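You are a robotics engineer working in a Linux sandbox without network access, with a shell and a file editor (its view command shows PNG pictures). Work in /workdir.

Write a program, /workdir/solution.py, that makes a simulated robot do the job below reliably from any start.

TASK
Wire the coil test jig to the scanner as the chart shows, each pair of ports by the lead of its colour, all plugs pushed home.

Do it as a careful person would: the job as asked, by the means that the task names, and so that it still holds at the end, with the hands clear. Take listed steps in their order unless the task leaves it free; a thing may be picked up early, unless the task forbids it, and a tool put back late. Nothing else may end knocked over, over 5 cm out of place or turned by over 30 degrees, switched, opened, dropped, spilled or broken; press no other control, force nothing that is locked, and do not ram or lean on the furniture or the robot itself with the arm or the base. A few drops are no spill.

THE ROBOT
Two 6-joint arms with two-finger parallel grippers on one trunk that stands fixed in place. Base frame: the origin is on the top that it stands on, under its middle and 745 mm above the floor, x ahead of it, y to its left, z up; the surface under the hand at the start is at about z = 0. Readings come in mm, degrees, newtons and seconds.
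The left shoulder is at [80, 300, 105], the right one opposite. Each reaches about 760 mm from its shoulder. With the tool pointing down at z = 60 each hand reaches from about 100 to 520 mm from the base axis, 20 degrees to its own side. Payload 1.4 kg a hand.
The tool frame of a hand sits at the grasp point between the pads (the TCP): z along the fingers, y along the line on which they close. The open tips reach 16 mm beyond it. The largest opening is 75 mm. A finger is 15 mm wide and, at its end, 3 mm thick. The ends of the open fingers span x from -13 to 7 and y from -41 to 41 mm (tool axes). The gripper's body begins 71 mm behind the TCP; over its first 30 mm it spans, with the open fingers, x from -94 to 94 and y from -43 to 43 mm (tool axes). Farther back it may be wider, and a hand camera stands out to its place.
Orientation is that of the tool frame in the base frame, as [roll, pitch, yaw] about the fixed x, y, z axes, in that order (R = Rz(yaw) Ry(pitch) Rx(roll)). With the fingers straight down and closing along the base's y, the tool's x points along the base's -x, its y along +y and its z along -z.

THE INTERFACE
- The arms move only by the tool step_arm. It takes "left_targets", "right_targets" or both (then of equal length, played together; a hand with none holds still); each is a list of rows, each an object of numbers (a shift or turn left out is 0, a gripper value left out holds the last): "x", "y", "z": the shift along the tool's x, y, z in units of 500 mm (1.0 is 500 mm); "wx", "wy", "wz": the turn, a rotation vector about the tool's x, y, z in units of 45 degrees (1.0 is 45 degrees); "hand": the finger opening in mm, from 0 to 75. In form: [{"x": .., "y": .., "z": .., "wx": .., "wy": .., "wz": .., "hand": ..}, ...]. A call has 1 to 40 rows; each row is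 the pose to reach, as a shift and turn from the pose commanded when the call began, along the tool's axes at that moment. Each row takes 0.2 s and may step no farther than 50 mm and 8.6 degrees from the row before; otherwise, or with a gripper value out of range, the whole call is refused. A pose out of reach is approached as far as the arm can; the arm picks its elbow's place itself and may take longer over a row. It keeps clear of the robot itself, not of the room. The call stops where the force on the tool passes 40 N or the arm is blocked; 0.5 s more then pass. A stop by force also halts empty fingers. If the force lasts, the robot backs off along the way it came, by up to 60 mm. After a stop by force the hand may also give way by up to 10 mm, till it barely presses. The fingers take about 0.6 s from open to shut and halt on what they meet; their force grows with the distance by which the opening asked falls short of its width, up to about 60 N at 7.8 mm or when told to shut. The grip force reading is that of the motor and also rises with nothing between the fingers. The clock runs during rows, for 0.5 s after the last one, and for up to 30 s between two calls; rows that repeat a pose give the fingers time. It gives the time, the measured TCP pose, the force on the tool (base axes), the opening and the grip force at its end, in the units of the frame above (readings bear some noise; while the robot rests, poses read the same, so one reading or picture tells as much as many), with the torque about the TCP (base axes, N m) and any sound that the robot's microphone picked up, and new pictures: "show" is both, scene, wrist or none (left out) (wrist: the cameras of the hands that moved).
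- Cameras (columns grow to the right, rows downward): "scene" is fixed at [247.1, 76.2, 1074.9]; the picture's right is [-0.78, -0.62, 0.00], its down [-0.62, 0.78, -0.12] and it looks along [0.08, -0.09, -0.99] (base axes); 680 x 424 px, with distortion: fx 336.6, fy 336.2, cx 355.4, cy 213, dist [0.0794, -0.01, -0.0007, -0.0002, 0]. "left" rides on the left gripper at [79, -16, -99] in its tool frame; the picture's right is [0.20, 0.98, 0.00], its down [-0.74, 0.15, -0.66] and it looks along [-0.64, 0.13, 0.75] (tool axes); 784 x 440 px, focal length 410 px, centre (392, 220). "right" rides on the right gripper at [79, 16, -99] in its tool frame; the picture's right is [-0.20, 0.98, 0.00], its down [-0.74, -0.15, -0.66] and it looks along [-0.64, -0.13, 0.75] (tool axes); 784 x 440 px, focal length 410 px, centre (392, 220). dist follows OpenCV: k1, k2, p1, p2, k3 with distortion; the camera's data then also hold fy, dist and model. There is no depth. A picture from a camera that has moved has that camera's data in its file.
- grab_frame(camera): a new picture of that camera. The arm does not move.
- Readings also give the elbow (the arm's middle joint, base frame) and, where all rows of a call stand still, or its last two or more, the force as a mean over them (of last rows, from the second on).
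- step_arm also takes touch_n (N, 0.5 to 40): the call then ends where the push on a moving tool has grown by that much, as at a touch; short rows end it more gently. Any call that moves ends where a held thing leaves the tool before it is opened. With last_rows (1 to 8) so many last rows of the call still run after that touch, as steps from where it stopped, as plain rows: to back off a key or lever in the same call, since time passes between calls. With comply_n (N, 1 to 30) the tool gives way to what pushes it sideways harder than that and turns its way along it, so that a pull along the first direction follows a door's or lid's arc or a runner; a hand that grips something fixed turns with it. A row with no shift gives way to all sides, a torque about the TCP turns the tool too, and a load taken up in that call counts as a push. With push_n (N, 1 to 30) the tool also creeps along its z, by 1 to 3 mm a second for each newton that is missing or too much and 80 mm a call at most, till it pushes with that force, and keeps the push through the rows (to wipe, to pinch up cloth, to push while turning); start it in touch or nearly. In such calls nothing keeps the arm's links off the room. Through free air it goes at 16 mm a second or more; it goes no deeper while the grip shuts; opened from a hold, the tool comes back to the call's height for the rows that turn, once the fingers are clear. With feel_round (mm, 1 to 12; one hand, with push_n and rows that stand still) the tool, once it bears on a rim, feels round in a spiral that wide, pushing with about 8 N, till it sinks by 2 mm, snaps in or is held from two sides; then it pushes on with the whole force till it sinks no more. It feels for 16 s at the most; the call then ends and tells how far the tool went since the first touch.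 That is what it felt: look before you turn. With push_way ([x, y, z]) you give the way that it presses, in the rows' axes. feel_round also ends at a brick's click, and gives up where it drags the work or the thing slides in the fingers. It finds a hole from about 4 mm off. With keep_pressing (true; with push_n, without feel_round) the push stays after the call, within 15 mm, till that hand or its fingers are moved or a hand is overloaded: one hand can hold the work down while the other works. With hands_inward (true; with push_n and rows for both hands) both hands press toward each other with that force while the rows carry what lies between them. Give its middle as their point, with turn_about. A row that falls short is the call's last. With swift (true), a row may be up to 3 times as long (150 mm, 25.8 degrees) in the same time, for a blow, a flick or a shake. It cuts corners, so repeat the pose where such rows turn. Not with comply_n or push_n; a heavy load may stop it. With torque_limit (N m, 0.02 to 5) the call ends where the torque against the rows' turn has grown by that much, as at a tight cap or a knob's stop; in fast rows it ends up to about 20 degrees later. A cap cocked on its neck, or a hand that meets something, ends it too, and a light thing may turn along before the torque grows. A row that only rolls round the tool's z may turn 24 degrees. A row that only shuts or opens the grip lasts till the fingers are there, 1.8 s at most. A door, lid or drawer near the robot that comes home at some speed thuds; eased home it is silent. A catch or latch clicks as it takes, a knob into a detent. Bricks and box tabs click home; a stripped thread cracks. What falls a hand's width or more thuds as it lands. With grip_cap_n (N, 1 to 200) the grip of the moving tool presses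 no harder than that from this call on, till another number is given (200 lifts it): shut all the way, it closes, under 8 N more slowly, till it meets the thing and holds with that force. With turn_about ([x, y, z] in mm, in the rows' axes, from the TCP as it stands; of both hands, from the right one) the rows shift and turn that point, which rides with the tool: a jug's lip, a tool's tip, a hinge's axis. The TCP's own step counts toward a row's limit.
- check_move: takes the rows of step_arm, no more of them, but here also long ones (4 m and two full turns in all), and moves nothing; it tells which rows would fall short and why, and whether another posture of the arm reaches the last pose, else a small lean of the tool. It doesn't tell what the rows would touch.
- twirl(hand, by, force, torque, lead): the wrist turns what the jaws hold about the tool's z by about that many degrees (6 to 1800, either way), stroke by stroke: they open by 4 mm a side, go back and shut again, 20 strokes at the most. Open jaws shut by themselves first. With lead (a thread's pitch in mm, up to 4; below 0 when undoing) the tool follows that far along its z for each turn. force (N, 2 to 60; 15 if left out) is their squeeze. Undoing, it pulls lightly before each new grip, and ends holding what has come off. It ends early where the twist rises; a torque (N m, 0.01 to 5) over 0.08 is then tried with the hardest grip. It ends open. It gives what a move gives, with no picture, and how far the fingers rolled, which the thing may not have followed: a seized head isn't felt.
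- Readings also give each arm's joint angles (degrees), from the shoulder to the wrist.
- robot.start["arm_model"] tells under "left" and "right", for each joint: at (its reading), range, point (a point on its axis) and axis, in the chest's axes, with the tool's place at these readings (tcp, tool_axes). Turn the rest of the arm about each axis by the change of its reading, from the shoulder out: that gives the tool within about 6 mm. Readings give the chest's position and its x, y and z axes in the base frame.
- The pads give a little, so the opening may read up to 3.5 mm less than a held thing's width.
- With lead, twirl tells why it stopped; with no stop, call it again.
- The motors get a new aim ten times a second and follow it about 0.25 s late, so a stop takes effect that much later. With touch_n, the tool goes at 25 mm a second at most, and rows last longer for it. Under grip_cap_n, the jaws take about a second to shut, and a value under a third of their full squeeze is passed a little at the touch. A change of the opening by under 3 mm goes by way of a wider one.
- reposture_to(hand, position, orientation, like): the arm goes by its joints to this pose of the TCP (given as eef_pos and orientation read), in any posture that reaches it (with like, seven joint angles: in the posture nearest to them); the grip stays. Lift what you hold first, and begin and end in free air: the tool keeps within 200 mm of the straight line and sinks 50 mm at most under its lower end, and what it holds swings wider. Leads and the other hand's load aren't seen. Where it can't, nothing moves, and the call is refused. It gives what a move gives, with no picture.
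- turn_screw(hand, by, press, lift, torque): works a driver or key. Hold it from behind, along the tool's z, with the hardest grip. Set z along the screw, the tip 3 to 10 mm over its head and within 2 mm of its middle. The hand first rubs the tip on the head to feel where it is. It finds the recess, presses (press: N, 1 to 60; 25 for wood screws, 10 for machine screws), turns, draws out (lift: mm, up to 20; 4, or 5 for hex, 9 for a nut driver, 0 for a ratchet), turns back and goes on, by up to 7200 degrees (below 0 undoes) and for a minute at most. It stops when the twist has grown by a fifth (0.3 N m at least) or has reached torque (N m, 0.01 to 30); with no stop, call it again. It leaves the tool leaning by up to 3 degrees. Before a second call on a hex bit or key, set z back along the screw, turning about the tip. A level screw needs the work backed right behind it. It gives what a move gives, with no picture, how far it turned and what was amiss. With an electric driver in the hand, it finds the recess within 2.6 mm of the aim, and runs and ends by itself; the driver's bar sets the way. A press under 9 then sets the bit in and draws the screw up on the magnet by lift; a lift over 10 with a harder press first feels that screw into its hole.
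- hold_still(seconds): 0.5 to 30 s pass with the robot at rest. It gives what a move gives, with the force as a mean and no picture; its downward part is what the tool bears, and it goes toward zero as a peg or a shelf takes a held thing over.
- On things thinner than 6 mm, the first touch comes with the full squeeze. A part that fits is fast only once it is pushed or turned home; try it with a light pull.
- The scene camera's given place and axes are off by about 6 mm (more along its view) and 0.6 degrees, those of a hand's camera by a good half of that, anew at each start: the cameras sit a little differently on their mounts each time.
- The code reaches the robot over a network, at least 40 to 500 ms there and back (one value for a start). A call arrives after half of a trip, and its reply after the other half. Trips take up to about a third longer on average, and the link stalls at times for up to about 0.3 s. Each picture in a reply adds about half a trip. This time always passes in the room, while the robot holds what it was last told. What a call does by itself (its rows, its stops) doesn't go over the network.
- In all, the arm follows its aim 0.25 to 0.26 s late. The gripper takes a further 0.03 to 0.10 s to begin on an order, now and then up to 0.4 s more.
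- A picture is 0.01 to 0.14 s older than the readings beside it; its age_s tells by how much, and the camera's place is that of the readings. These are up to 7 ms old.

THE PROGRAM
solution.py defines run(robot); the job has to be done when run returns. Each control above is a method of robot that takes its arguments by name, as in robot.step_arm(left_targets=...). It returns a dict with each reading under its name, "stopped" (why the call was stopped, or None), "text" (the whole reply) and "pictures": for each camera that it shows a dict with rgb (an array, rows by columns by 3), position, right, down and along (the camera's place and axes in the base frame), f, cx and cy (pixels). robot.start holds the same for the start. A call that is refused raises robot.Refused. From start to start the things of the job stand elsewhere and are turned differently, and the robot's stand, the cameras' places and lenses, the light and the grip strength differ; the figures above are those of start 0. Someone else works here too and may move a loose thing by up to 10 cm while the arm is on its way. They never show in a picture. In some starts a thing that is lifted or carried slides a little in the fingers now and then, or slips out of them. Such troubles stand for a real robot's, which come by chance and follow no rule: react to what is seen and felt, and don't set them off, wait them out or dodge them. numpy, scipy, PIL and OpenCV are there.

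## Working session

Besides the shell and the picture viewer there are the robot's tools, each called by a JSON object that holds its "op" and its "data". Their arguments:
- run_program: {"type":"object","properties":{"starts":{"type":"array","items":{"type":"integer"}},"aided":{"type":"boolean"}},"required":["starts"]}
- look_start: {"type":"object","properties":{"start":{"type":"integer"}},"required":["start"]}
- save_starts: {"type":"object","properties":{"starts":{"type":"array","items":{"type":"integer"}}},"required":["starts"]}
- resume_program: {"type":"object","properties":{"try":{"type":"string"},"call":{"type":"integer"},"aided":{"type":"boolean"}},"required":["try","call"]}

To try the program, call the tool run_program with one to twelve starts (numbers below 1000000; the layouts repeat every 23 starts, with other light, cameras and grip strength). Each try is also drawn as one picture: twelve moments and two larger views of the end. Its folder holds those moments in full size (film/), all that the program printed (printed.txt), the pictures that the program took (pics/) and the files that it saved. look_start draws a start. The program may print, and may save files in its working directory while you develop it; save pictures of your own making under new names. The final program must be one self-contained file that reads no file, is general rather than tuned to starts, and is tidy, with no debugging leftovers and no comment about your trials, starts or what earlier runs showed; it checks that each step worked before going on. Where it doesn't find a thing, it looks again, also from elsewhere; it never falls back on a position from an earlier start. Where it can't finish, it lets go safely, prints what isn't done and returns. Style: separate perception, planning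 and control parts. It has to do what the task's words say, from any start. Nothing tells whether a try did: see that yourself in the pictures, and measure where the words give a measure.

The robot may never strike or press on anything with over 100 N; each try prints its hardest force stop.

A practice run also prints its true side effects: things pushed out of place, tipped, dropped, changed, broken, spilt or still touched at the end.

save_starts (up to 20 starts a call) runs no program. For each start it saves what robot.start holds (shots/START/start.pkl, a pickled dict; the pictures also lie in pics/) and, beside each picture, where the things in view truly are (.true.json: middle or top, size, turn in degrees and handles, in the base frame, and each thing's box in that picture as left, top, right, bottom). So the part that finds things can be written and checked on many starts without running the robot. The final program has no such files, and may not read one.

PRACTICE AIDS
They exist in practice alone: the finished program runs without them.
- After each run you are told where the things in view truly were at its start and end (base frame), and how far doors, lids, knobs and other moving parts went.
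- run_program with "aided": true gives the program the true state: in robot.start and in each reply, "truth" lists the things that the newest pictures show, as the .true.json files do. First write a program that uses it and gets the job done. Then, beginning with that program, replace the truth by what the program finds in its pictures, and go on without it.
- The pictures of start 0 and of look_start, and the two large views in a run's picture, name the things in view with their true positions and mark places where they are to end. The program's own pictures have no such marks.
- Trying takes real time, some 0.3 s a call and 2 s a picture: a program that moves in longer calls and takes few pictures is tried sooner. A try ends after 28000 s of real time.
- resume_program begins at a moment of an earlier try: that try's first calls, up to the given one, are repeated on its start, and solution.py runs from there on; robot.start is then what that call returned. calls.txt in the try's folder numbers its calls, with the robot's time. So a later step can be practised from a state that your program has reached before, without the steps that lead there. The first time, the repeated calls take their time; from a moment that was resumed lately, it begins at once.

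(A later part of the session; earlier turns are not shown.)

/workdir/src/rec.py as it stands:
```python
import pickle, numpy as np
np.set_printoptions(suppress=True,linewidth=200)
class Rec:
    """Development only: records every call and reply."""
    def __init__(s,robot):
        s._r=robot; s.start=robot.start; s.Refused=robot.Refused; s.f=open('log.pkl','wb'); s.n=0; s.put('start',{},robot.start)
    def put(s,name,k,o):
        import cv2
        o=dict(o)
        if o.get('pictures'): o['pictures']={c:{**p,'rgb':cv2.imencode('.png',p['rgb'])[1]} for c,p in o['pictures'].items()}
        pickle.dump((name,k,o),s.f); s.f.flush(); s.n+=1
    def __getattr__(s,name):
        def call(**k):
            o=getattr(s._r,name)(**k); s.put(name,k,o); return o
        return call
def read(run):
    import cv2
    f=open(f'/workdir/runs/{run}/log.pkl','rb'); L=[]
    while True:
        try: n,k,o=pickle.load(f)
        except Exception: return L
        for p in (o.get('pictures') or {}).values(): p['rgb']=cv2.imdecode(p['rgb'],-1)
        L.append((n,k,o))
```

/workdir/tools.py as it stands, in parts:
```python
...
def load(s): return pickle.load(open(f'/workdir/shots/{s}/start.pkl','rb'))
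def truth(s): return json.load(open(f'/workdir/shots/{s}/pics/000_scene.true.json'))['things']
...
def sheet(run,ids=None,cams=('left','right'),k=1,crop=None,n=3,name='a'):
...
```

```bash
cd /workdir; cat runs/014_start4/solution.py; cat runs/014_start4/printed.txt; cat runs/013_start4/solution.py; cat runs/013_start4/printed.txt | tail -60
```

```text
import sys; sys.path.insert(0,'/workdir/src')
from arm1 import *
from rec import Rec
import pickle
def tp(r): return max((t for t in r['truth'] if t['name']=='green plug'),key=lambda t:t['centre'][2])
def info(a,r,tag=''):
    print(tag,r['clock'],'tip',(a.pose(TIP)-port).round(1),'w',rotvec(a.pose.R@R0.T).round(1),'F',r['left_contact_force'],r['left_grip_width'],r['stopped'],[l for l in r['text'].split('\n') if not l.startswith(('left_','right_','chest','clock','left joints'))], *([tp(r)['centre'],tp(r)['foot_top_z'],[t['centre'] for t in r['truth'] if 'scanner' in t['name']]] if r.get('pictures') else []))
port=np.array([447,43.9,42.])
def run(robot):
    global TIP,R0
    np.set_printoptions(precision=2)
    robot.start['arm_model']=pickle.load(open('/workdir/shots/4/start.pkl','rb'))['arm_model']
    robot=Rec(robot)
    a=Arm(robot,'left'); a.sync(); a.note(robot.hold_still(seconds=1))
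    R0=tool_axes(0,42)
    C=R0.T@np.array([10.,0,-13.8])
    TIP=C+R0.T@(np.array([ 1.39,6.13,-0.1 ])+[28,0,0]); 
    for off in ([2,0],[-2,0],[0,2],[0,-2],[3,0],[-3,0],[0,3],[0,-3],[0,4],[0,-4],[4,0],[-4,0]):
        a.move(Pose(port+[-9,*off]-R0@TIP,R0))
        r=settle(a,TIP,port+[-2.5,*off],R0,log=False); info(a,a.reply,('OFF',off))
        q1=a.q.copy(); p1=a.pose
        for dx,F in ((2,0),(4,0),(6,1),(8,2.5)):
            q=a.chain.inverse(p1.shifted([dx,0,0]),q1)
            r=sendq(a,[q+np.sign(q-q1)*a.play*.9+give(a,TIP,[F,0,0])],**({'show':'wrist'} if F>2 else {})); info(a,r,(dx,F))
        a.move(a.pose.shifted([-12,0,0]))
left 29.7 goal [398.6  39.8  55.9] err [ 0.2  1.9 -0.4] [ 0.1  0.3 -0.2] dq [-0.3  -0.09  0.09  0.13 -0.34 -0.39] F [-3.1  2.4 -0.4] w 10.8 None
('OFF', [2, 0]) 45.5 tip [-2.3 -0.8  2. ] w [-0.4 -0.2  0.1] F [-3.0, 3.2, -0.9] 10.8 None []
(2, 0) 47.1 tip [-0.4  1.1  1.3] w [-0.4 -0.  -0. ] F [-4.3, 2.8, -0.3] 10.8 None []
(4, 0) 48.8 tip [0.8 0.8 0.5] w [-0.3 -0.  -0.1] F [-2.9, 3.2, -0.2] 10.8 None []
(6, 1) 50.3 tip [3.7 0.1 0.4] w [-0.4 -0.  -0.1] F [-4.5, 3.5, -1.7] 10.8 None []
(8, 2.5) 51.9 tip [5.7 0.6 0.5] w [-0.4 -0.1 -0. ] F [-5.9, 4.5, -1.3] 10.8 None [] [423.0, 42.0, 42.0] [35.0, 49.0] [[498.0, -60.0, 58.0]]
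left 53.5 goal [401.3  38.5  56.4] err [-3.6  0.7 -5. ] [ 0.7  0.8 -0.3] dq [ 0.24  0.36  0.3   0.37 -0.11 -0.01] F [ 2.7 -2.  -0.3] w 10.8 None
left 54.8 goal [398.6  35.8  55.9] err [-2. -1. -1.] [ 0.   0.4 -0.2] dq [ 0.18  0.06 -0.03  0.32 -0.25  0.15] F [-0.5  1.9 -1.9] w 10.8 None
('OFF', [-2, 0]) 70.5 tip [-3.3 -3.4 -0. ] w [-0.  -0.1 -0.2] F [-2.6, 3.1, -0.2] 10.8 None []
(2, 0) 72.1 tip [-0.5 -3.7 -0.1] w [-0.1  0.1 -0.3] F [-4.7, 3.3, -1.2] 10.8 None []
(4, 0) 73.7 tip [-0.4 -3.9 -0.4] w [ 0.   0.2 -0.5] F [-4.8, 2.9, 0.7] 10.8 None []
(6, 1) 75.2 tip [-0.  -3.7 -0.5] w [ 0.2  0.3 -0.6] F [-7.6, 3.8, 0.1] 10.8 None []
(8, 2.5) 76.7 tip [ 0.5 -3.4 -0.2] w [ 0.5  0.4 -1. ] F [-9.2, 3.4, 0.3] 10.8 None [] [417.0, 39.0, 42.0] [34.0, 49.0] [[498.0, -60.0, 58.0]]
left 78.4 goal [396.1  34.9  55.9] err [-3.8  0.9 -6. ] [ 0.8  1.  -0.3] dq [ 0.21  0.51  0.27  0.45 -0.2  -0.04] F [ 3.1 -2.3  0.3] w 10.8 None
left 79.7 goal [398.6  37.8  57.9] err [ 0.9  0.9 -1.7] [-0.   0.3  0.1] dq [-0.27  0.26 -0.06 -0.01 -0.27 -0.04] F [ 0.   0.  -1.4] w 10.8 None
('OFF', [0, 2]) 95.3 tip [-3.  -1.2  1.9] w [-0.1 -0.1 -0.1] F [-1.6, 2.8, -0.2] 10.8 None []
(2, 0) 96.8 tip [-0.5  0.1  1.7] w [-0.3 -0.1 -0.2] F [-3.5, 3.3, -0.2] 10.8 None []
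(4, 0) 98.5 tip [0.2 1.  0.2] w [-0.1  0.1 -0.1] F [-3.1, 2.5, -1.4] 10.8 None []
(6, 1) 100.0 tip [3.2 0.2 0.4] w [-0.3 -0.  -0.2] F [-4.1, 2.8, -1.6] 10.8 None []
(8, 2.5) 101.7 tip [5.9 0.5 0.6] w [-0.2 -0.1 -0.1] F [-6.6, 5.0, -1.8] 10.8 None [] [423.0, 42.0, 42.0] [35.0, 49.0] [[498.0, -60.0, 58.0]]
left 103.3 goal [401.5  38.4  56.5] err [-3.5  1.  -4.5] [ 0.6  0.9 -0.4] dq [ 0.13  0.28  0.26  0.47 -0.3  -0.1 ] F [ 3.  -2.5  0.2] w 10.8 None
left 104.8 goal [398.6  37.8  53.9] err [-2.8 -0.8 -2.4] [ 0.2  0.5 -0.1] dq [ 0.3   0.21  0.03  0.42 -0.06  0.31] F [ 2.  -2.6  0.6] w 10.8 None
('OFF', [0, -2]) 120.2 tip [-3.3 -0.7 -1.8] w [-0.1 -0.1  0.2] F [1.7, -1.4, -0.1] 10.8 None []
(2, 0) 121.9 tip [-0.7  0.1 -2.3] w [-0.2 -0.  -0. ] F [-3.8, 1.2, -1.0] 10.8 None []
(4, 0) 123.4 tip [-0.5 -0.1 -2.5] w [-0.2  0.1 -0.2] F [-3.3, 2.3, 0.5] 10.8 None []
(6, 1) 125.0 tip [-0.3  0.  -2.8] w [ 0.   0.3 -0.3] F [-6.9, 3.3, -0.2] 10.8 None []
(8, 2.5) 126.7 tip [ 0.2  0.4 -3. ] w [ 0.2  0.4 -0.3] F [-9.5, 4.1, 0.5] 10.8 None [] [417.0, 42.0, 39.0] [32.0, 46.0] [[498.0, -60.0, 58.0]]
left 128.2 goal [395.9  38.3  53.2] err [-3.9  2.  -7.2] [ 0.9  1.2 -0.3] dq [ 0.07  0.57  0.39  0.45 -0.32 -0.06] F [ 3.6 -2.2 -0.2] w 10.8 None
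left 129.7 goal [398.6  40.8  55.9] err [ 1.5  1.2 -2.1] [0.2 0.3 0.1] dq [-0.31  0.44 -0.21  0.06 -0.15 -0.17] F [-1.   0.3 -2.1] w 10.8 None
('OFF', [3, 0]) 145.5 tip [-3.4  1.7 -0.1] w [-0.   0.1  0.1] F [-0.3, -0.4, -1.3] 10.8 None []
(2, 0) 147.1 tip [-1.2  2.8 -0.6] w [-0.1  0.1  0.1] F [-4.1, 1.8, -0.6] 10.8 None []
(4, 0) 148.6 tip [-0.7  2.9 -1.1] w [-0.1  0.2 -0.1] F [-3.7, 3.0, -0.2] 10.8 None []
(6, 1) 150.3 tip [-0.   2.1 -2.1] w [ 0.2  0.6 -0.4] F [-7.4, 3.0, -0.1] 10.8 None []
(8, 2.5) 151.8 tip [ 0.5  2.5 -2.1] w [ 0.5  0.6 -0.6] F [-8.3, 3.6, 0.4] 10.8 None [] [417.0, 45.0, 40.0] [33.0, 48.0] [[498.0, -60.0, 58.0]]
left 153.4 goal [396.2  40.6  54.2] err [-4.4  0.7 -7. ] [ 0.8  1.  -0.2] dq [ 0.31  0.58  0.42  0.32 -0.09  0.15] F [ 2.9 -2.2  0. ] w 10.8 None
left 154.7 goal [398.6  34.8  55.9] err [-0.2 -2.3 -0.5] [-0.2 -0.2 -0.4] dq [ 0.2   0.05  0.19 -0.62 -0.12 -0.18] F [-2.4  3.8 -1. ] w 10.8 None
('OFF', [-3, 0]) 170.5 tip [-3.7 -4.8  0. ] w [-0.3 -0.2  0.1] F [-2.8, 2.3, -0.8] 10.8 None []
(2, 0) 172.0 tip [-1.2 -4.1  0.6] w [-0.6 -0.2  0.1] F [-3.0, 1.6, -0.3] 10.8 None []
(4, 0) 173.6 tip [-0.5 -3.3 -1.3] w [-0.4  0.1  0.1] F [-4.5, 3.5, -0.6] 10.8 None []
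(6, 1) 175.2 tip [-0.1 -3.2 -1.2] w [-0.1  0.1 -0.4] F [-6.7, 3.9, 0.4] 10.8 None []
(8, 2.5) 176.8 tip [ 0.3 -2.8 -1.3] w [ 0.2  0.4 -0.5] F [-9.1, 4.3, 0.8] 10.8 None [] [417.0, 39.0, 41.0] [34.0, 48.0] [[498.0, -60.0, 58.0]]
left 178.4 goal [396.   35.3  54.9] err [-5.   1.5 -6.9] [ 0.9  1.1 -0.4] dq [ 0.26  0.4   0.57  0.39 -0.22 -0.  ] F [ 3.3 -3.1 -1.2] w 10.8 None
left 179.8 goal [398.6  37.8  58.9] err [ 0.7  0.8 -2. ] [0.1 0.3 0.1] dq [-0.19  0.35 -0.13  0.1  -0.12  0.01] F [-0.5 -0.6 -2.3] w 10.8 None
('OFF', [0, 3]) 195.3 tip [-2.9 -0.6  3. ] w [ 0.  0. -0.] F [-0.2, 0.4, 0.0] 10.8 None []
(2, 0) 196.8 tip [-0.4  0.1  1.6] w [ 0.   0.3 -0.1] F [-3.9, 2.5, -1.4] 10.8 None []
(4, 0) 198.4 tip [ 1.3 -0.2  0.5] w [ 0.1  0.4 -0.1] F [-4.4, 1.9, -1.2] 11.0 None []
(6, 1) 200.0 tip [3.5 0.3 0.2] w [ 0.   0.5 -0.2] F [-4.0, 3.6, -1.2] 11.0 None []
(8, 2.5) 201.6 tip [5.  0.4 0.5] w [-0.1  0.3 -0.1] F [-5.3, 2.1, -1.0] 11.0 None [] [422.0, 43.0, 42.0] [35.0, 50.0] [[498.0, -60.0, 58.0]]
left 203.1 goal [400.7  38.2  56.6] err [-2.8  0.8 -5. ] [ 0.6  0.8 -0.3] dq [ 0.12  0.43  0.22  0.3  -0.19 -0.06] F [ 2.8 -2.8 -0.3] w 11.0 None
left 204.4 goal [398.6  37.8  52.9] err [-2.4  0.5 -4.9] [ 0.3  0.8 -0.3] dq [ 0.01  0.36  0.33  0.04 -0.47 -0.1 ] F [ 2.  -2.2  1. ] w 11.0 None
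('OFF', [0, -3]) 220.1 tip [-3.2 -1.3 -2.9] w [ 0.   0.  -0.3] F [-0.8, 0.0, 0.3] 11.0 None []
(2, 0) 221.6 tip [-0.7 -0.7 -3.6] w [-0.1  0.2 -0.5] F [-4.4, 3.5, -0.1] 11.0 None []
(4, 0) 223.2 tip [-0.6 -0.7 -3.8] w [ 0.1  0.5 -0.7] F [-5.3, 2.8, -0.1] 11.0 None []
(6, 1) 224.7 tip [-0.3 -0.6 -3.7] w [ 0.2  0.5 -0.8] F [-6.0, 2.8, 0.3] 11.0 None []
(8, 2.5) 226.2 tip [ 0.4 -0.2 -3.9] w [ 0.5  0.6 -1. ] F [-8.9, 4.9, 1.0] 11.0 None [] [417.0, 42.0, 38.0] [31.0, 46.0] [[498.0, -60.0, 58.0]]
left 227.8 goal [396.1  38.2  52.4] err [-3.3  1.4 -7.8] [ 0.9  1.2 -0.2] dq [ 0.11  0.86  0.16  0.48 -0.19 -0.  ] F [ 2.8 -2.8 -0.8] w 11.0 None
left 229.2 goal [398.6  37.8  59.9] err [ 1.   1.1 -2.7] [0.3 0.4 0.3] dq [-0.22  0.55 -0.29  0.27 -0.04  0.09] F [ 0.   0.5 -3.1] w 11.0 None
('OFF', [0, 4]) 245.0 tip [-3.2 -1.1  4.1] w [-0.2  0.1  0.1] F [1.1, -1.5, 0.2] 11.0 None []
(2, 0) 246.5 tip [-0.4 -0.7  4.1] w [-0.2  0.2 -0.1] F [-5.1, 3.9, 0.7] 11.0 None []
(4, 0) 248.0 tip [-0.4 -0.9  3.5] w [ 0.   0.5 -0.2] F [-5.2, 2.6, -1.2] 11.0 None []
(6, 1) 249.6 tip [-0.2 -1.   2.5] w [ 0.   0.7 -0.4] F [-5.3, 2.8, -0.4] 11.0 None []
(8, 2.5) 251.2 tip [ 0.6 -0.6  2.4] w [ 0.2  0.8 -0.8] F [-9.4, 3.7, -0.1] 11.0 None [] [417.0, 41.0, 45.0] [37.0, 52.0] [[498.0, -60.0, 58.0]]
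left 252.8 goal [396.3  37.7  58.8] err [-4.1  1.6 -5.2] [ 0.8  1.1 -0.2] dq [ 0.15  0.37  0.21  0.75 -0.23  0.03] F [ 2.3 -2.2 -0.7] w 11.0 None
left 254.2 goal [398.6  37.8  51.9] err [-1.2  3.  -2.2] [0.2 0.4 0.4] dq [-0.19 -0.06  0.39  0.24  0.    0.28] F [-0.4  0.1  1.3] w 11.0 None
('OFF', [0, -4]) 269.6 tip [-3.2 -0.7 -6. ] w [0.1 0.3 0. ] F [0.0, 1.0, -0.1] 11.0 None []
(2, 0) 271.2 tip [-0.7 -0.1 -6.8] w [ 0.2  0.5 -0.1] F [-5.2, 3.5, -0.9] 11.0 None []
(4, 0) 272.8 tip [-0.6 -0.2 -6.9] w [ 0.3  0.7 -0.3] F [-5.7, 3.5, -0.1] 11.0 None []
(6, 1) 274.4 tip [-0.1 -0.2 -6.8] w [ 0.4  0.8 -0.5] F [-6.8, 3.8, -0.1] 11.0 None []
(8, 2.5) 276.0 tip [ 0.4  0.1 -6.9] w [ 0.8  1.1 -0.7] F [-9.0, 3.2, 1.6] 11.0 None [] [417.0, 42.0, 36.0] [28.0, 43.0] [[498.0, -60.0, 58.0]]
left 277.6 goal [396.2  38.1  49.7] err [-1.7  1.2 -5.1] [ 0.7  1.  -0.3] dq [-0.07  0.67 -0.13  0.53 -0.36 -0.26] F [ 3.2 -2.8 -0.1] w 11.0 None
left 278.9 goal [398.6  41.8  55.9] err [-0.   2.3 -3.3] [0.2 0.5 0.2] dq [-0.31  0.27  0.19  0.05 -0.22  0.01] F [ 2.6 -3.4 -0.1] w 11.0 None
('OFF', [4, 0]) 294.6 tip [-3.2  2.9 -0.1] w [-0.   0.  -0.1] F [-0.6, 0.5, -0.5] 11.0 None []
(2, 0) 296.2 tip [-1.   3.9 -0.4] w [-0.1  0.1 -0.2] F [-3.2, 1.9, -0.3] 11.0 None []
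(4, 0) 297.7 tip [-0.5  3.8 -0.5] w [ 0.   0.1 -0.4] F [-5.5, 3.9, -0.6] 11.0 None []
(6, 1) 299.3 tip [ 0.   4.  -0.7] w [ 0.4  0.5 -0.4] F [-6.5, 3.1, 1.0] 11.0 None []
(8, 2.5) 300.9 tip [ 0.5  4.2 -0.6] w [ 0.7  0.9 -0.6] F [-9.4, 3.4, 2.1] 11.0 None [] [417.0, 46.0, 42.0] [34.0, 50.0] [[498.0, -60.0, 58.0]]
left 302.5 goal [396.3  42.2  55.8] err [-3.6  1.3 -4.8] [ 0.7  1.  -0.2] dq [ 0.14  0.39  0.15  0.67 -0.2   0.04] F [ 3.  -3.1 -1.3] w 11.0 None
left 303.9 goal [398.6  33.8  55.9] err [-0.8 -2.7  1.2] [-0.1  0.2 -0.4] dq [ 0.24  0.16 -0.58  0.5  -0.23 -0.  ] F [-2.4  4.4  0.5] w 11.0 None
('OFF', [-4, 0]) 319.5 tip [-3.3 -4.9  0.1] w [-0.   0.2 -0. ] F [0.9, -0.2, 0.1] 11.0 None []
(2, 0) 321.1 tip [-0.4 -4.5 -0.7] w [ 0.   0.5 -0.2] F [-4.0, 3.8, -0.5] 11.0 None []
(4, 0) 322.6 tip [-0.3 -4.5 -0.9] w [ 0.2  0.7 -0.4] F [-5.0, 4.2, 0.5] 11.0 None []
(6, 1) 324.2 tip [-0.  -4.4 -0.9] w [ 0.2  0.7 -0.4] F [-7.2, 3.8, -0.7] 11.0 None []
(8, 2.5) 325.7 tip [ 0.4 -4.  -0.8] w [ 0.6  0.9 -0.8] F [-9.1, 3.2, 0.8] 11.0 None [] [417.0, 38.0, 42.0] [34.0, 49.0] [[498.0, -60.0, 58.0]]
left 327.3 goal [396.2  34.1  55.6] err [-2.   0.6 -4.9] [ 0.7  1.  -0.3] dq [ 0.03  0.69 -0.22  0.65 -0.32 -0.16] F [ 2.8 -2.3  0. ] w 11.0 None
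import sys; sys.path.insert(0,'/workdir/src')
from arm1 import *
from rec import Rec
import pickle
def tp(r): return max((t for t in r['truth'] if t['name']=='green plug'),key=lambda t:t['centre'][2])
def info(a,r,tag=''):
    print(tag,r['clock'],'tip',a.pose(TIP).round(1),'w',rotvec(a.pose.R@R0.T).round(1),'F',r['left_contact_force'],r['left_grip_width'],r['stopped'],[l for l in r['text'].split('\n') if not l.startswith(('left_','right_','chest','clock','left joints'))], *([tp(r)['centre'],tp(r)['foot_top_z'],[t['centre'] for t in r['truth'] if 'scanner' in t['name']]] if r.get('pictures') else []))
def run(robot):
    global TIP,R0
    np.set_printoptions(precision=2)
    robot.start['arm_model']=pickle.load(open('/workdir/shots/4/start.pkl','rb'))['arm_model']
    robot=Rec(robot)
    a=Arm(robot,'left'); a.sync(); a.note(robot.hold_still(seconds=1))
    R0=tool_axes(0,42)
    C=R0.T@np.array([10.,0,-13.8])
    ds=[]
    for k in range(8):
        r=a.move(Pose(np.array([398,39,54])+np.random.RandomState(k).uniform(-2,2,3),R0),show='wrist')
        ds.append(np.array(tp(r)['centre'])-a.pose(C))
    d=np.mean(ds,0); print('offset',d,np.std(ds,0))
    TIP=C+R0.T@(d+[28,0,0]); 
    port=np.array([445,44,40.])
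    for off in ([0,0],):
        settle(a,TIP,port+[-2,*off],R0)
        q1=a.q.copy(); p1=a.pose
        for dx,F in ((2,0),(4,0),(6,0),(8,1),(10,2),(12,3),(14,4),(16,5),(18,6),(19,8),(19,10),(19,12)):
            q=a.chain.inverse(p1.shifted([dx,0,0]),q1)
            r=sendq(a,[q+np.sign(q-q1)*a.play*.9+give(a,TIP,[F,0,0])],show='wrist'); info(a,r,(dx,F))
left 29.6 goal [398.2  39.9  54.4] err [ 0.1  1.3 -1.1] [ 0.1  0.3 -0.2] dq [-0.23  0.05  0.08  0.04 -0.3  -0.31] F [-3.1  3.2 -0.4] w 10.8 None
left 31.3 goal [397.7  39.9  52. ] err [-2.4  0.6 -1.8] [ 0.3  0.4 -0.2] dq [ 0.13 -0.02  0.26  0.23 -0.11 -0.06] F [ 0.5 -0.3  1.9] w 10.8 None
left 32.8 goal [397.7  37.1  54.2] err [-3.  -0.4 -1.3] [ 0.1  0.2 -0.3] dq [ 0.33 -0.17  0.42  0.03  0.    0.08] F [-3.1  4.2 -1.3] w 10.8 None
left 34.5 goal [398.2  39.8  53.2] err [-0.4  2.1 -1.7] [0.2 0.3 0.1] dq [-0.19  0.02  0.22  0.1  -0.09 -0.05] F [ 2.2 -2.8  0.4] w 10.8 None
left 36.0 goal [399.9  39.2  55.9] err [-2.7 -0.1 -2.7] [ 0.2  0.4 -0.3] dq [ 0.19  0.02  0.43 -0.04 -0.19  0.03] F [-1.6  3.7 -0.9] w 10.8 None
left 37.7 goal [396.9  40.5  52.8] err [-2.1  1.9 -4.4] [ 0.5  0.6 -0. ] dq [-0.02  0.25  0.44  0.08 -0.1   0.04] F [ 2.9 -3.5 -0.5] w 10.8 None
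left 39.4 goal [399.6  38.3  55.3] err [-0.2  1.5 -0.8] [0.1 0.  0.1] dq [-0.11 -0.13  0.36 -0.21  0.02 -0.07] F [-2.6  4.1 -0.6] w 10.8 None
left 41.0 goal [396.3  40.1  53.8] err [-3.2  0.9 -6.1] [ 0.5  0.7 -0.1] dq [ 0.17  0.39  0.58 -0.08 -0.12  0.17] F [ 3.  -2.5  0.1] w 10.8 None
offset [ 1.39  6.13 -0.1 ] [0.71 0.92 0.52]
     settle 0 [10.67 -3.18  6.63] [-0.5 -0.7  0.1]
     settle 1 [ 0.54 -1.52 -0.64] [ 0.3  0.4 -0.2]
     settle 2 [1.95 0.89 1.08] [0.1 0.2 0.1]
     settle 3 [-0.34 -0.22  0.12] [ 0.3  0.3 -0.2]
(2, 0) 47.5 tip [447.1  43.3  40.9] w [-0.6 -0.4  0.2] F [-4.3, 3.1, -0.4] 10.8 None [] [418.0, 42.0, 41.0] [34.0, 48.0] [[497.0, -60.0, 58.0]]
(4, 0) 49.2 tip [448.2  43.7  41.3] w [-0.4 -0.4  0.1] F [-4.9, 3.7, 0.5] 10.8 None [] [419.0, 42.0, 41.0] [35.0, 48.0] [[498.0, -60.0, 58.0]]
(6, 0) 51.0 tip [450.6  43.8  42.1] w [-0.4 -0.5  0.1] F [-4.4, 3.3, 0.2] 10.8 None [] [421.0, 42.0, 42.0] [35.0, 49.0] [[498.0, -60.0, 58.0]]
(8, 1) 52.8 tip [451.9  44.   42. ] w [-0.3 -0.6  0. ] F [-5.2, 4.8, 1.0] 10.8 None [] [422.0, 42.0, 42.0] [35.0, 49.0] [[498.0, -60.0, 58.0]]
(10, 2) 54.6 tip [452.5  44.5  42.2] w [-0.1 -0.6 -0.1] F [-5.7, 2.2, 0.8] 10.8 None [] [423.0, 42.0, 42.0] [35.0, 49.0] [[498.0, -60.0, 58.0]]
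(12, 3) 56.4 tip [457.6  44.6  42.6] w [-0.3 -0.8  0.3] F [-6.4, 3.7, -0.5] 10.8 None [] [428.0, 42.0, 42.0] [35.0, 49.0] [[498.0, -60.0, 58.0]]
(14, 4) 58.3 tip [459.2  45.1  42.6] w [-0.4 -0.9  0.5] F [-7.8, 3.0, 0.2] 10.8 None [] [429.0, 42.0, 42.0] [35.0, 49.0] [[498.0, -60.0, 58.0]]
(16, 5) 60.1 tip [460.1  44.9  42.8] w [-0.2 -0.9  0.1] F [-9.9, 4.1, 0.2] 10.8 None [] [429.0, 42.0, 42.0] [35.0, 49.0] [[498.0, -60.0, 58.0]]
(18, 6) 62.0 tip [461.3  45.2  42.7] w [-0.1 -0.7  0.2] F [-10.8, 4.2, -0.4] 10.8 None [] [430.0, 42.0, 42.0] [35.0, 49.0] [[498.0, -60.0, 58.0]]
(19, 8) 63.9 tip [462.3  45.7  43.3] w [ 0.  -0.8  0.3] F [-14.0, 3.8, 0.8] 10.8 None [] [431.0, 42.0, 42.0] [35.0, 49.0] [[498.0, -60.0, 58.0]]
(19, 10) 65.7 tip [463.1  45.8  43.3] w [ 0.  -0.8  0.3] F [-14.2, 3.5, 1.2] 10.8 None [] [431.0, 42.0, 42.0] [35.0, 49.0] [[498.0, -60.0, 58.0]]
(19, 12) 67.4 tip [467.3  46.   43.9] w [-0.4 -1.4  0.6] F [-16.4, 3.1, 0.1] 10.8 None ['heard: snap'] [435.0, 42.0, 42.0] [35.0, 49.0] [[498.0, -60.0, 58.0]]
```

View /workdir/start0/pics/000_scene.png

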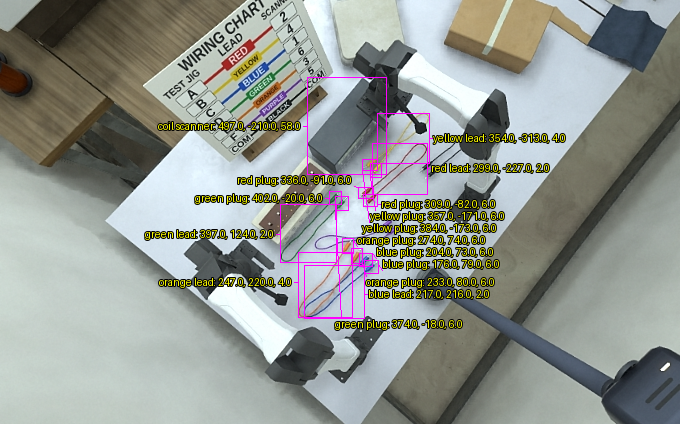

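```bash
cd /workdir; python -c "
from tools import *
sheet('015_start14',ids=[0,1,2,4],n=2,k=1)
"; python -c "
from tools import *
import json
print(json.dumps(truth(0))[:3000])
s=load(0); print(s.keys()); print(s['arm_model']['left']); print(s['text'][:1500])"
```

```text
[{"name": "coil scanner", "centre": [497.0, -210.0, 58.0], "size": [260.0, 105.0, 115.0], "yaw": -90.0, "tilt": 0, "foot_top_z": [0.0, 115.0], "box": [307, 77, 386, 174]}, {"name": "red lead", "centre": [299.0, -227.0, 2.0], "corners": [[306.0, -108.0, 6.0], [271.0, -326.0, 2.0], [295.0, -331.0, 2.0], [331.0, -116.0, 6.0]], "top_z": 6.0, "box": [372, 143, 427, 194]}, {"name": "red plug", "centre": [309.0, -82.0, 6.0], "size": [12.0, 12.0, 56.0], "yaw": 156.0, "tilt": 90, "foot_top_z": [0.0, 12.0], "box": [363, 194, 377, 206]}, {"name": "red plug", "centre": [336.0, -91.0, 6.0], "size": [12.0, 12.0, 56.0], "yaw": -12.0, "tilt": 90, "foot_top_z": [0.0, 13.0], "box": [358, 187, 373, 198]}, {"name": "yellow lead", "centre": [354.0, -313.0, 4.0], "corners": [[358.0, -197.0, 6.0], [332.0, -417.0, 2.0], [352.0, -419.0, 2.0], [378.0, -199.0, 6.0]], "top_z": 8.0, "box": [377, 113, 429, 163]}, {"name": "yellow plug", "centre": [357.0, -171.0, 6.0], "size": [12.0, 12.0, 56.0], "yaw": -174.0, "tilt": 90, "foot_top_z": [0.0, 13.0], "box": [370, 163, 381, 177]}, {"name": "yellow plug", "centre": [384.0, -173.0, 6.0], "size": [12.0, 12.0, 56.0], "yaw": -15.0, "tilt": 90, "foot_top_z": [-1.0, 13.0], "box": [362, 159, 377, 170]}, {"name": "blue lead", "centre": [217.0, 216.0, 2.0], "corners": [[231.0, 318.0, 2.0], [181.0, 105.0, 6.0], [207.0, 99.0, 6.0], [253.0, 312.0, 2.0]], "top_z": 6.0, "box": [304, 265, 364, 318]}, {"name": "blue plug", "centre": [204.0, 73.0, 6.0], "size": [12.0, 12.0, 56.0], "yaw": -7.0, "tilt":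 90, "foot_top_z": [0.0, 12.0], "box": [359, 253, 372, 266]}, {"name": "blue plug", "centre": [176.0, 79.0, 6.0], "size": [12.0, 12.0, 56.0], "yaw": -12.0, "tilt": 90, "foot_top_z": [0.0, 13.0], "box": [364, 260, 378, 273]}, {"name": "green lead", "centre": [397.0, 124.0, 2.0], "corners": [[391.0, 231.0, 2.0], [376.0, 8.0, 6.0], [404.0, 6.0, 6.0], [414.0, 233.0, 2.0]], "top_z": 6.0, "box": [280, 204, 336, 262]}, {"name": "green plug", "centre": [402.0, -20.0, 6.0], "size": [12.0, 12.0, 56.0], "yaw": -176.0, "tilt": 90, "foot_top_z": [0.0, 13.0], "box": [329, 191, 341, 204]}, {"name": "green plug", "centre": [374.0, -18.0, 6.0], "size": [12.0, 12.0, 56.0], "yaw": -7.0, "tilt": 90, "foot_top_z": [0.0, 13.0], "box": [335, 196, 348, 210]}, {"name": "orange lead", "centre": [247.0, 220.0, 4.0], "corners": [[262.0, 327.0, 3.0], [242.0, 324.0, 5.0], [229.0, 106.0, 6.0], [272.0, 100.0, 6.0]], "top_z": 6.0, "box": [298, 252, 352, 317]}, {"name": "orange plug", "centre": [274.0, 74.0, 6.0], "size": [12.0, 12.0, 56.0], "yaw": -174.0, "tilt": 90, "foot_top_z": [-1.0, 13.0], "box": [342, 238, 353, 253]}, {"name": "orange plug", "centre": [233.0, 80.0, 6.0], "size": [12.0, 12.0, 56.0], "yaw": -172.0, "tilt": 90, "foot_top_z": [-1.0, 13.0], "box": [351, 248, 362, 263]}]
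dict_keys(['stopped', 'text', 'clock', 'left_eef_pos', 'left_orientation', 'left_contact_force', 'left_torque', 'left_grip_width', 'left_grip_force', 'left_joint angles', 'left_elbow', 'right_eef_pos', 'right_orientation', 'right_contact_force', 'right_torque', 'right_grip_width', 'right_grip_force', 'right_joint angles', 'right_elbow', 'chest position', 'chest axes', 'pictures', 'arm_model'])
{'at': [0.65, 24.71, 0.0, 76.39, 79.28, 89.36, 0.87], 'range': [[-148.0, 173.0], [-88.0, 118.0], [0.0, 0.0], [2.0, 175.0], [-88.0, 88.0], [2.0, 178.0], [-118.0, 118.0]], 'point': [[60.0, 300.0, -40.9], [80.0, 299.7, 0.0], [80.0, 299.7, 0.0], [190.3, 298.5, 239.9], [442.3, 295.6, 251.6], [481.3, 295.2, 177.3], [441.6, 295.3, 142.3]], 'axis': [[0.0, 0.0, -1.0], [0.0114, 0.9999, 0.0], [0.0, 0.0, 0.0], [0.0114, 0.9999, 0.0], [0.0114, 0.9999, 0.0], [0.9999, -0.0114, -0.0065], [0.0067, 0.011, 0.9999]], 'slides': [False, False, False, False, False, False, False], 'tcp': [396.7, 293.6, 11.6], 'tool_axes': [[-1.0, -0.0038, 0.0067], [-0.0038, 0.9999, -0.011], [-0.0067, -0.011, -0.9999]]}
clock: 0.0
left_eef_pos: [396.8, 293.6, 116.5]
left_orientation: [-179.4, -0.4, -179.8]
left_contact_force: [-0.3, 0.6, 0.0]
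left_torque: [0.01, -0.01, 0.0]
left_grip_width: 74.9
left_grip_force: 0.1
left_joint angles: [0.7, 24.7, 0.0, 76.4, 79.3, 89.4, 0.9]
left_elbow: [190.0, 298.0, 344.9]
right_eef_pos: [398.2, -294.3, 124.4]
right_orientation: [179.3, -0.6, 179.6]
right_contact_force: [-0.2, 0.2, -1.2]
right_torque: [0.02, 0.0, 0.06]
right_grip_width: 74.9
right_grip_force: 0.0
right_joint angles: [0.5, 25.4, 0.0, 73.7, 81.5, 89.3, 0.9]
right_elbow: [192.9, -299.1, 344.0]
chest position: [-0.0, -0.2, 105.1]
chest axes: [[1.0, 0.0, 0.0], [0.0, 1.0, 0.0], [0.0, 0.0, 1.0]]
```

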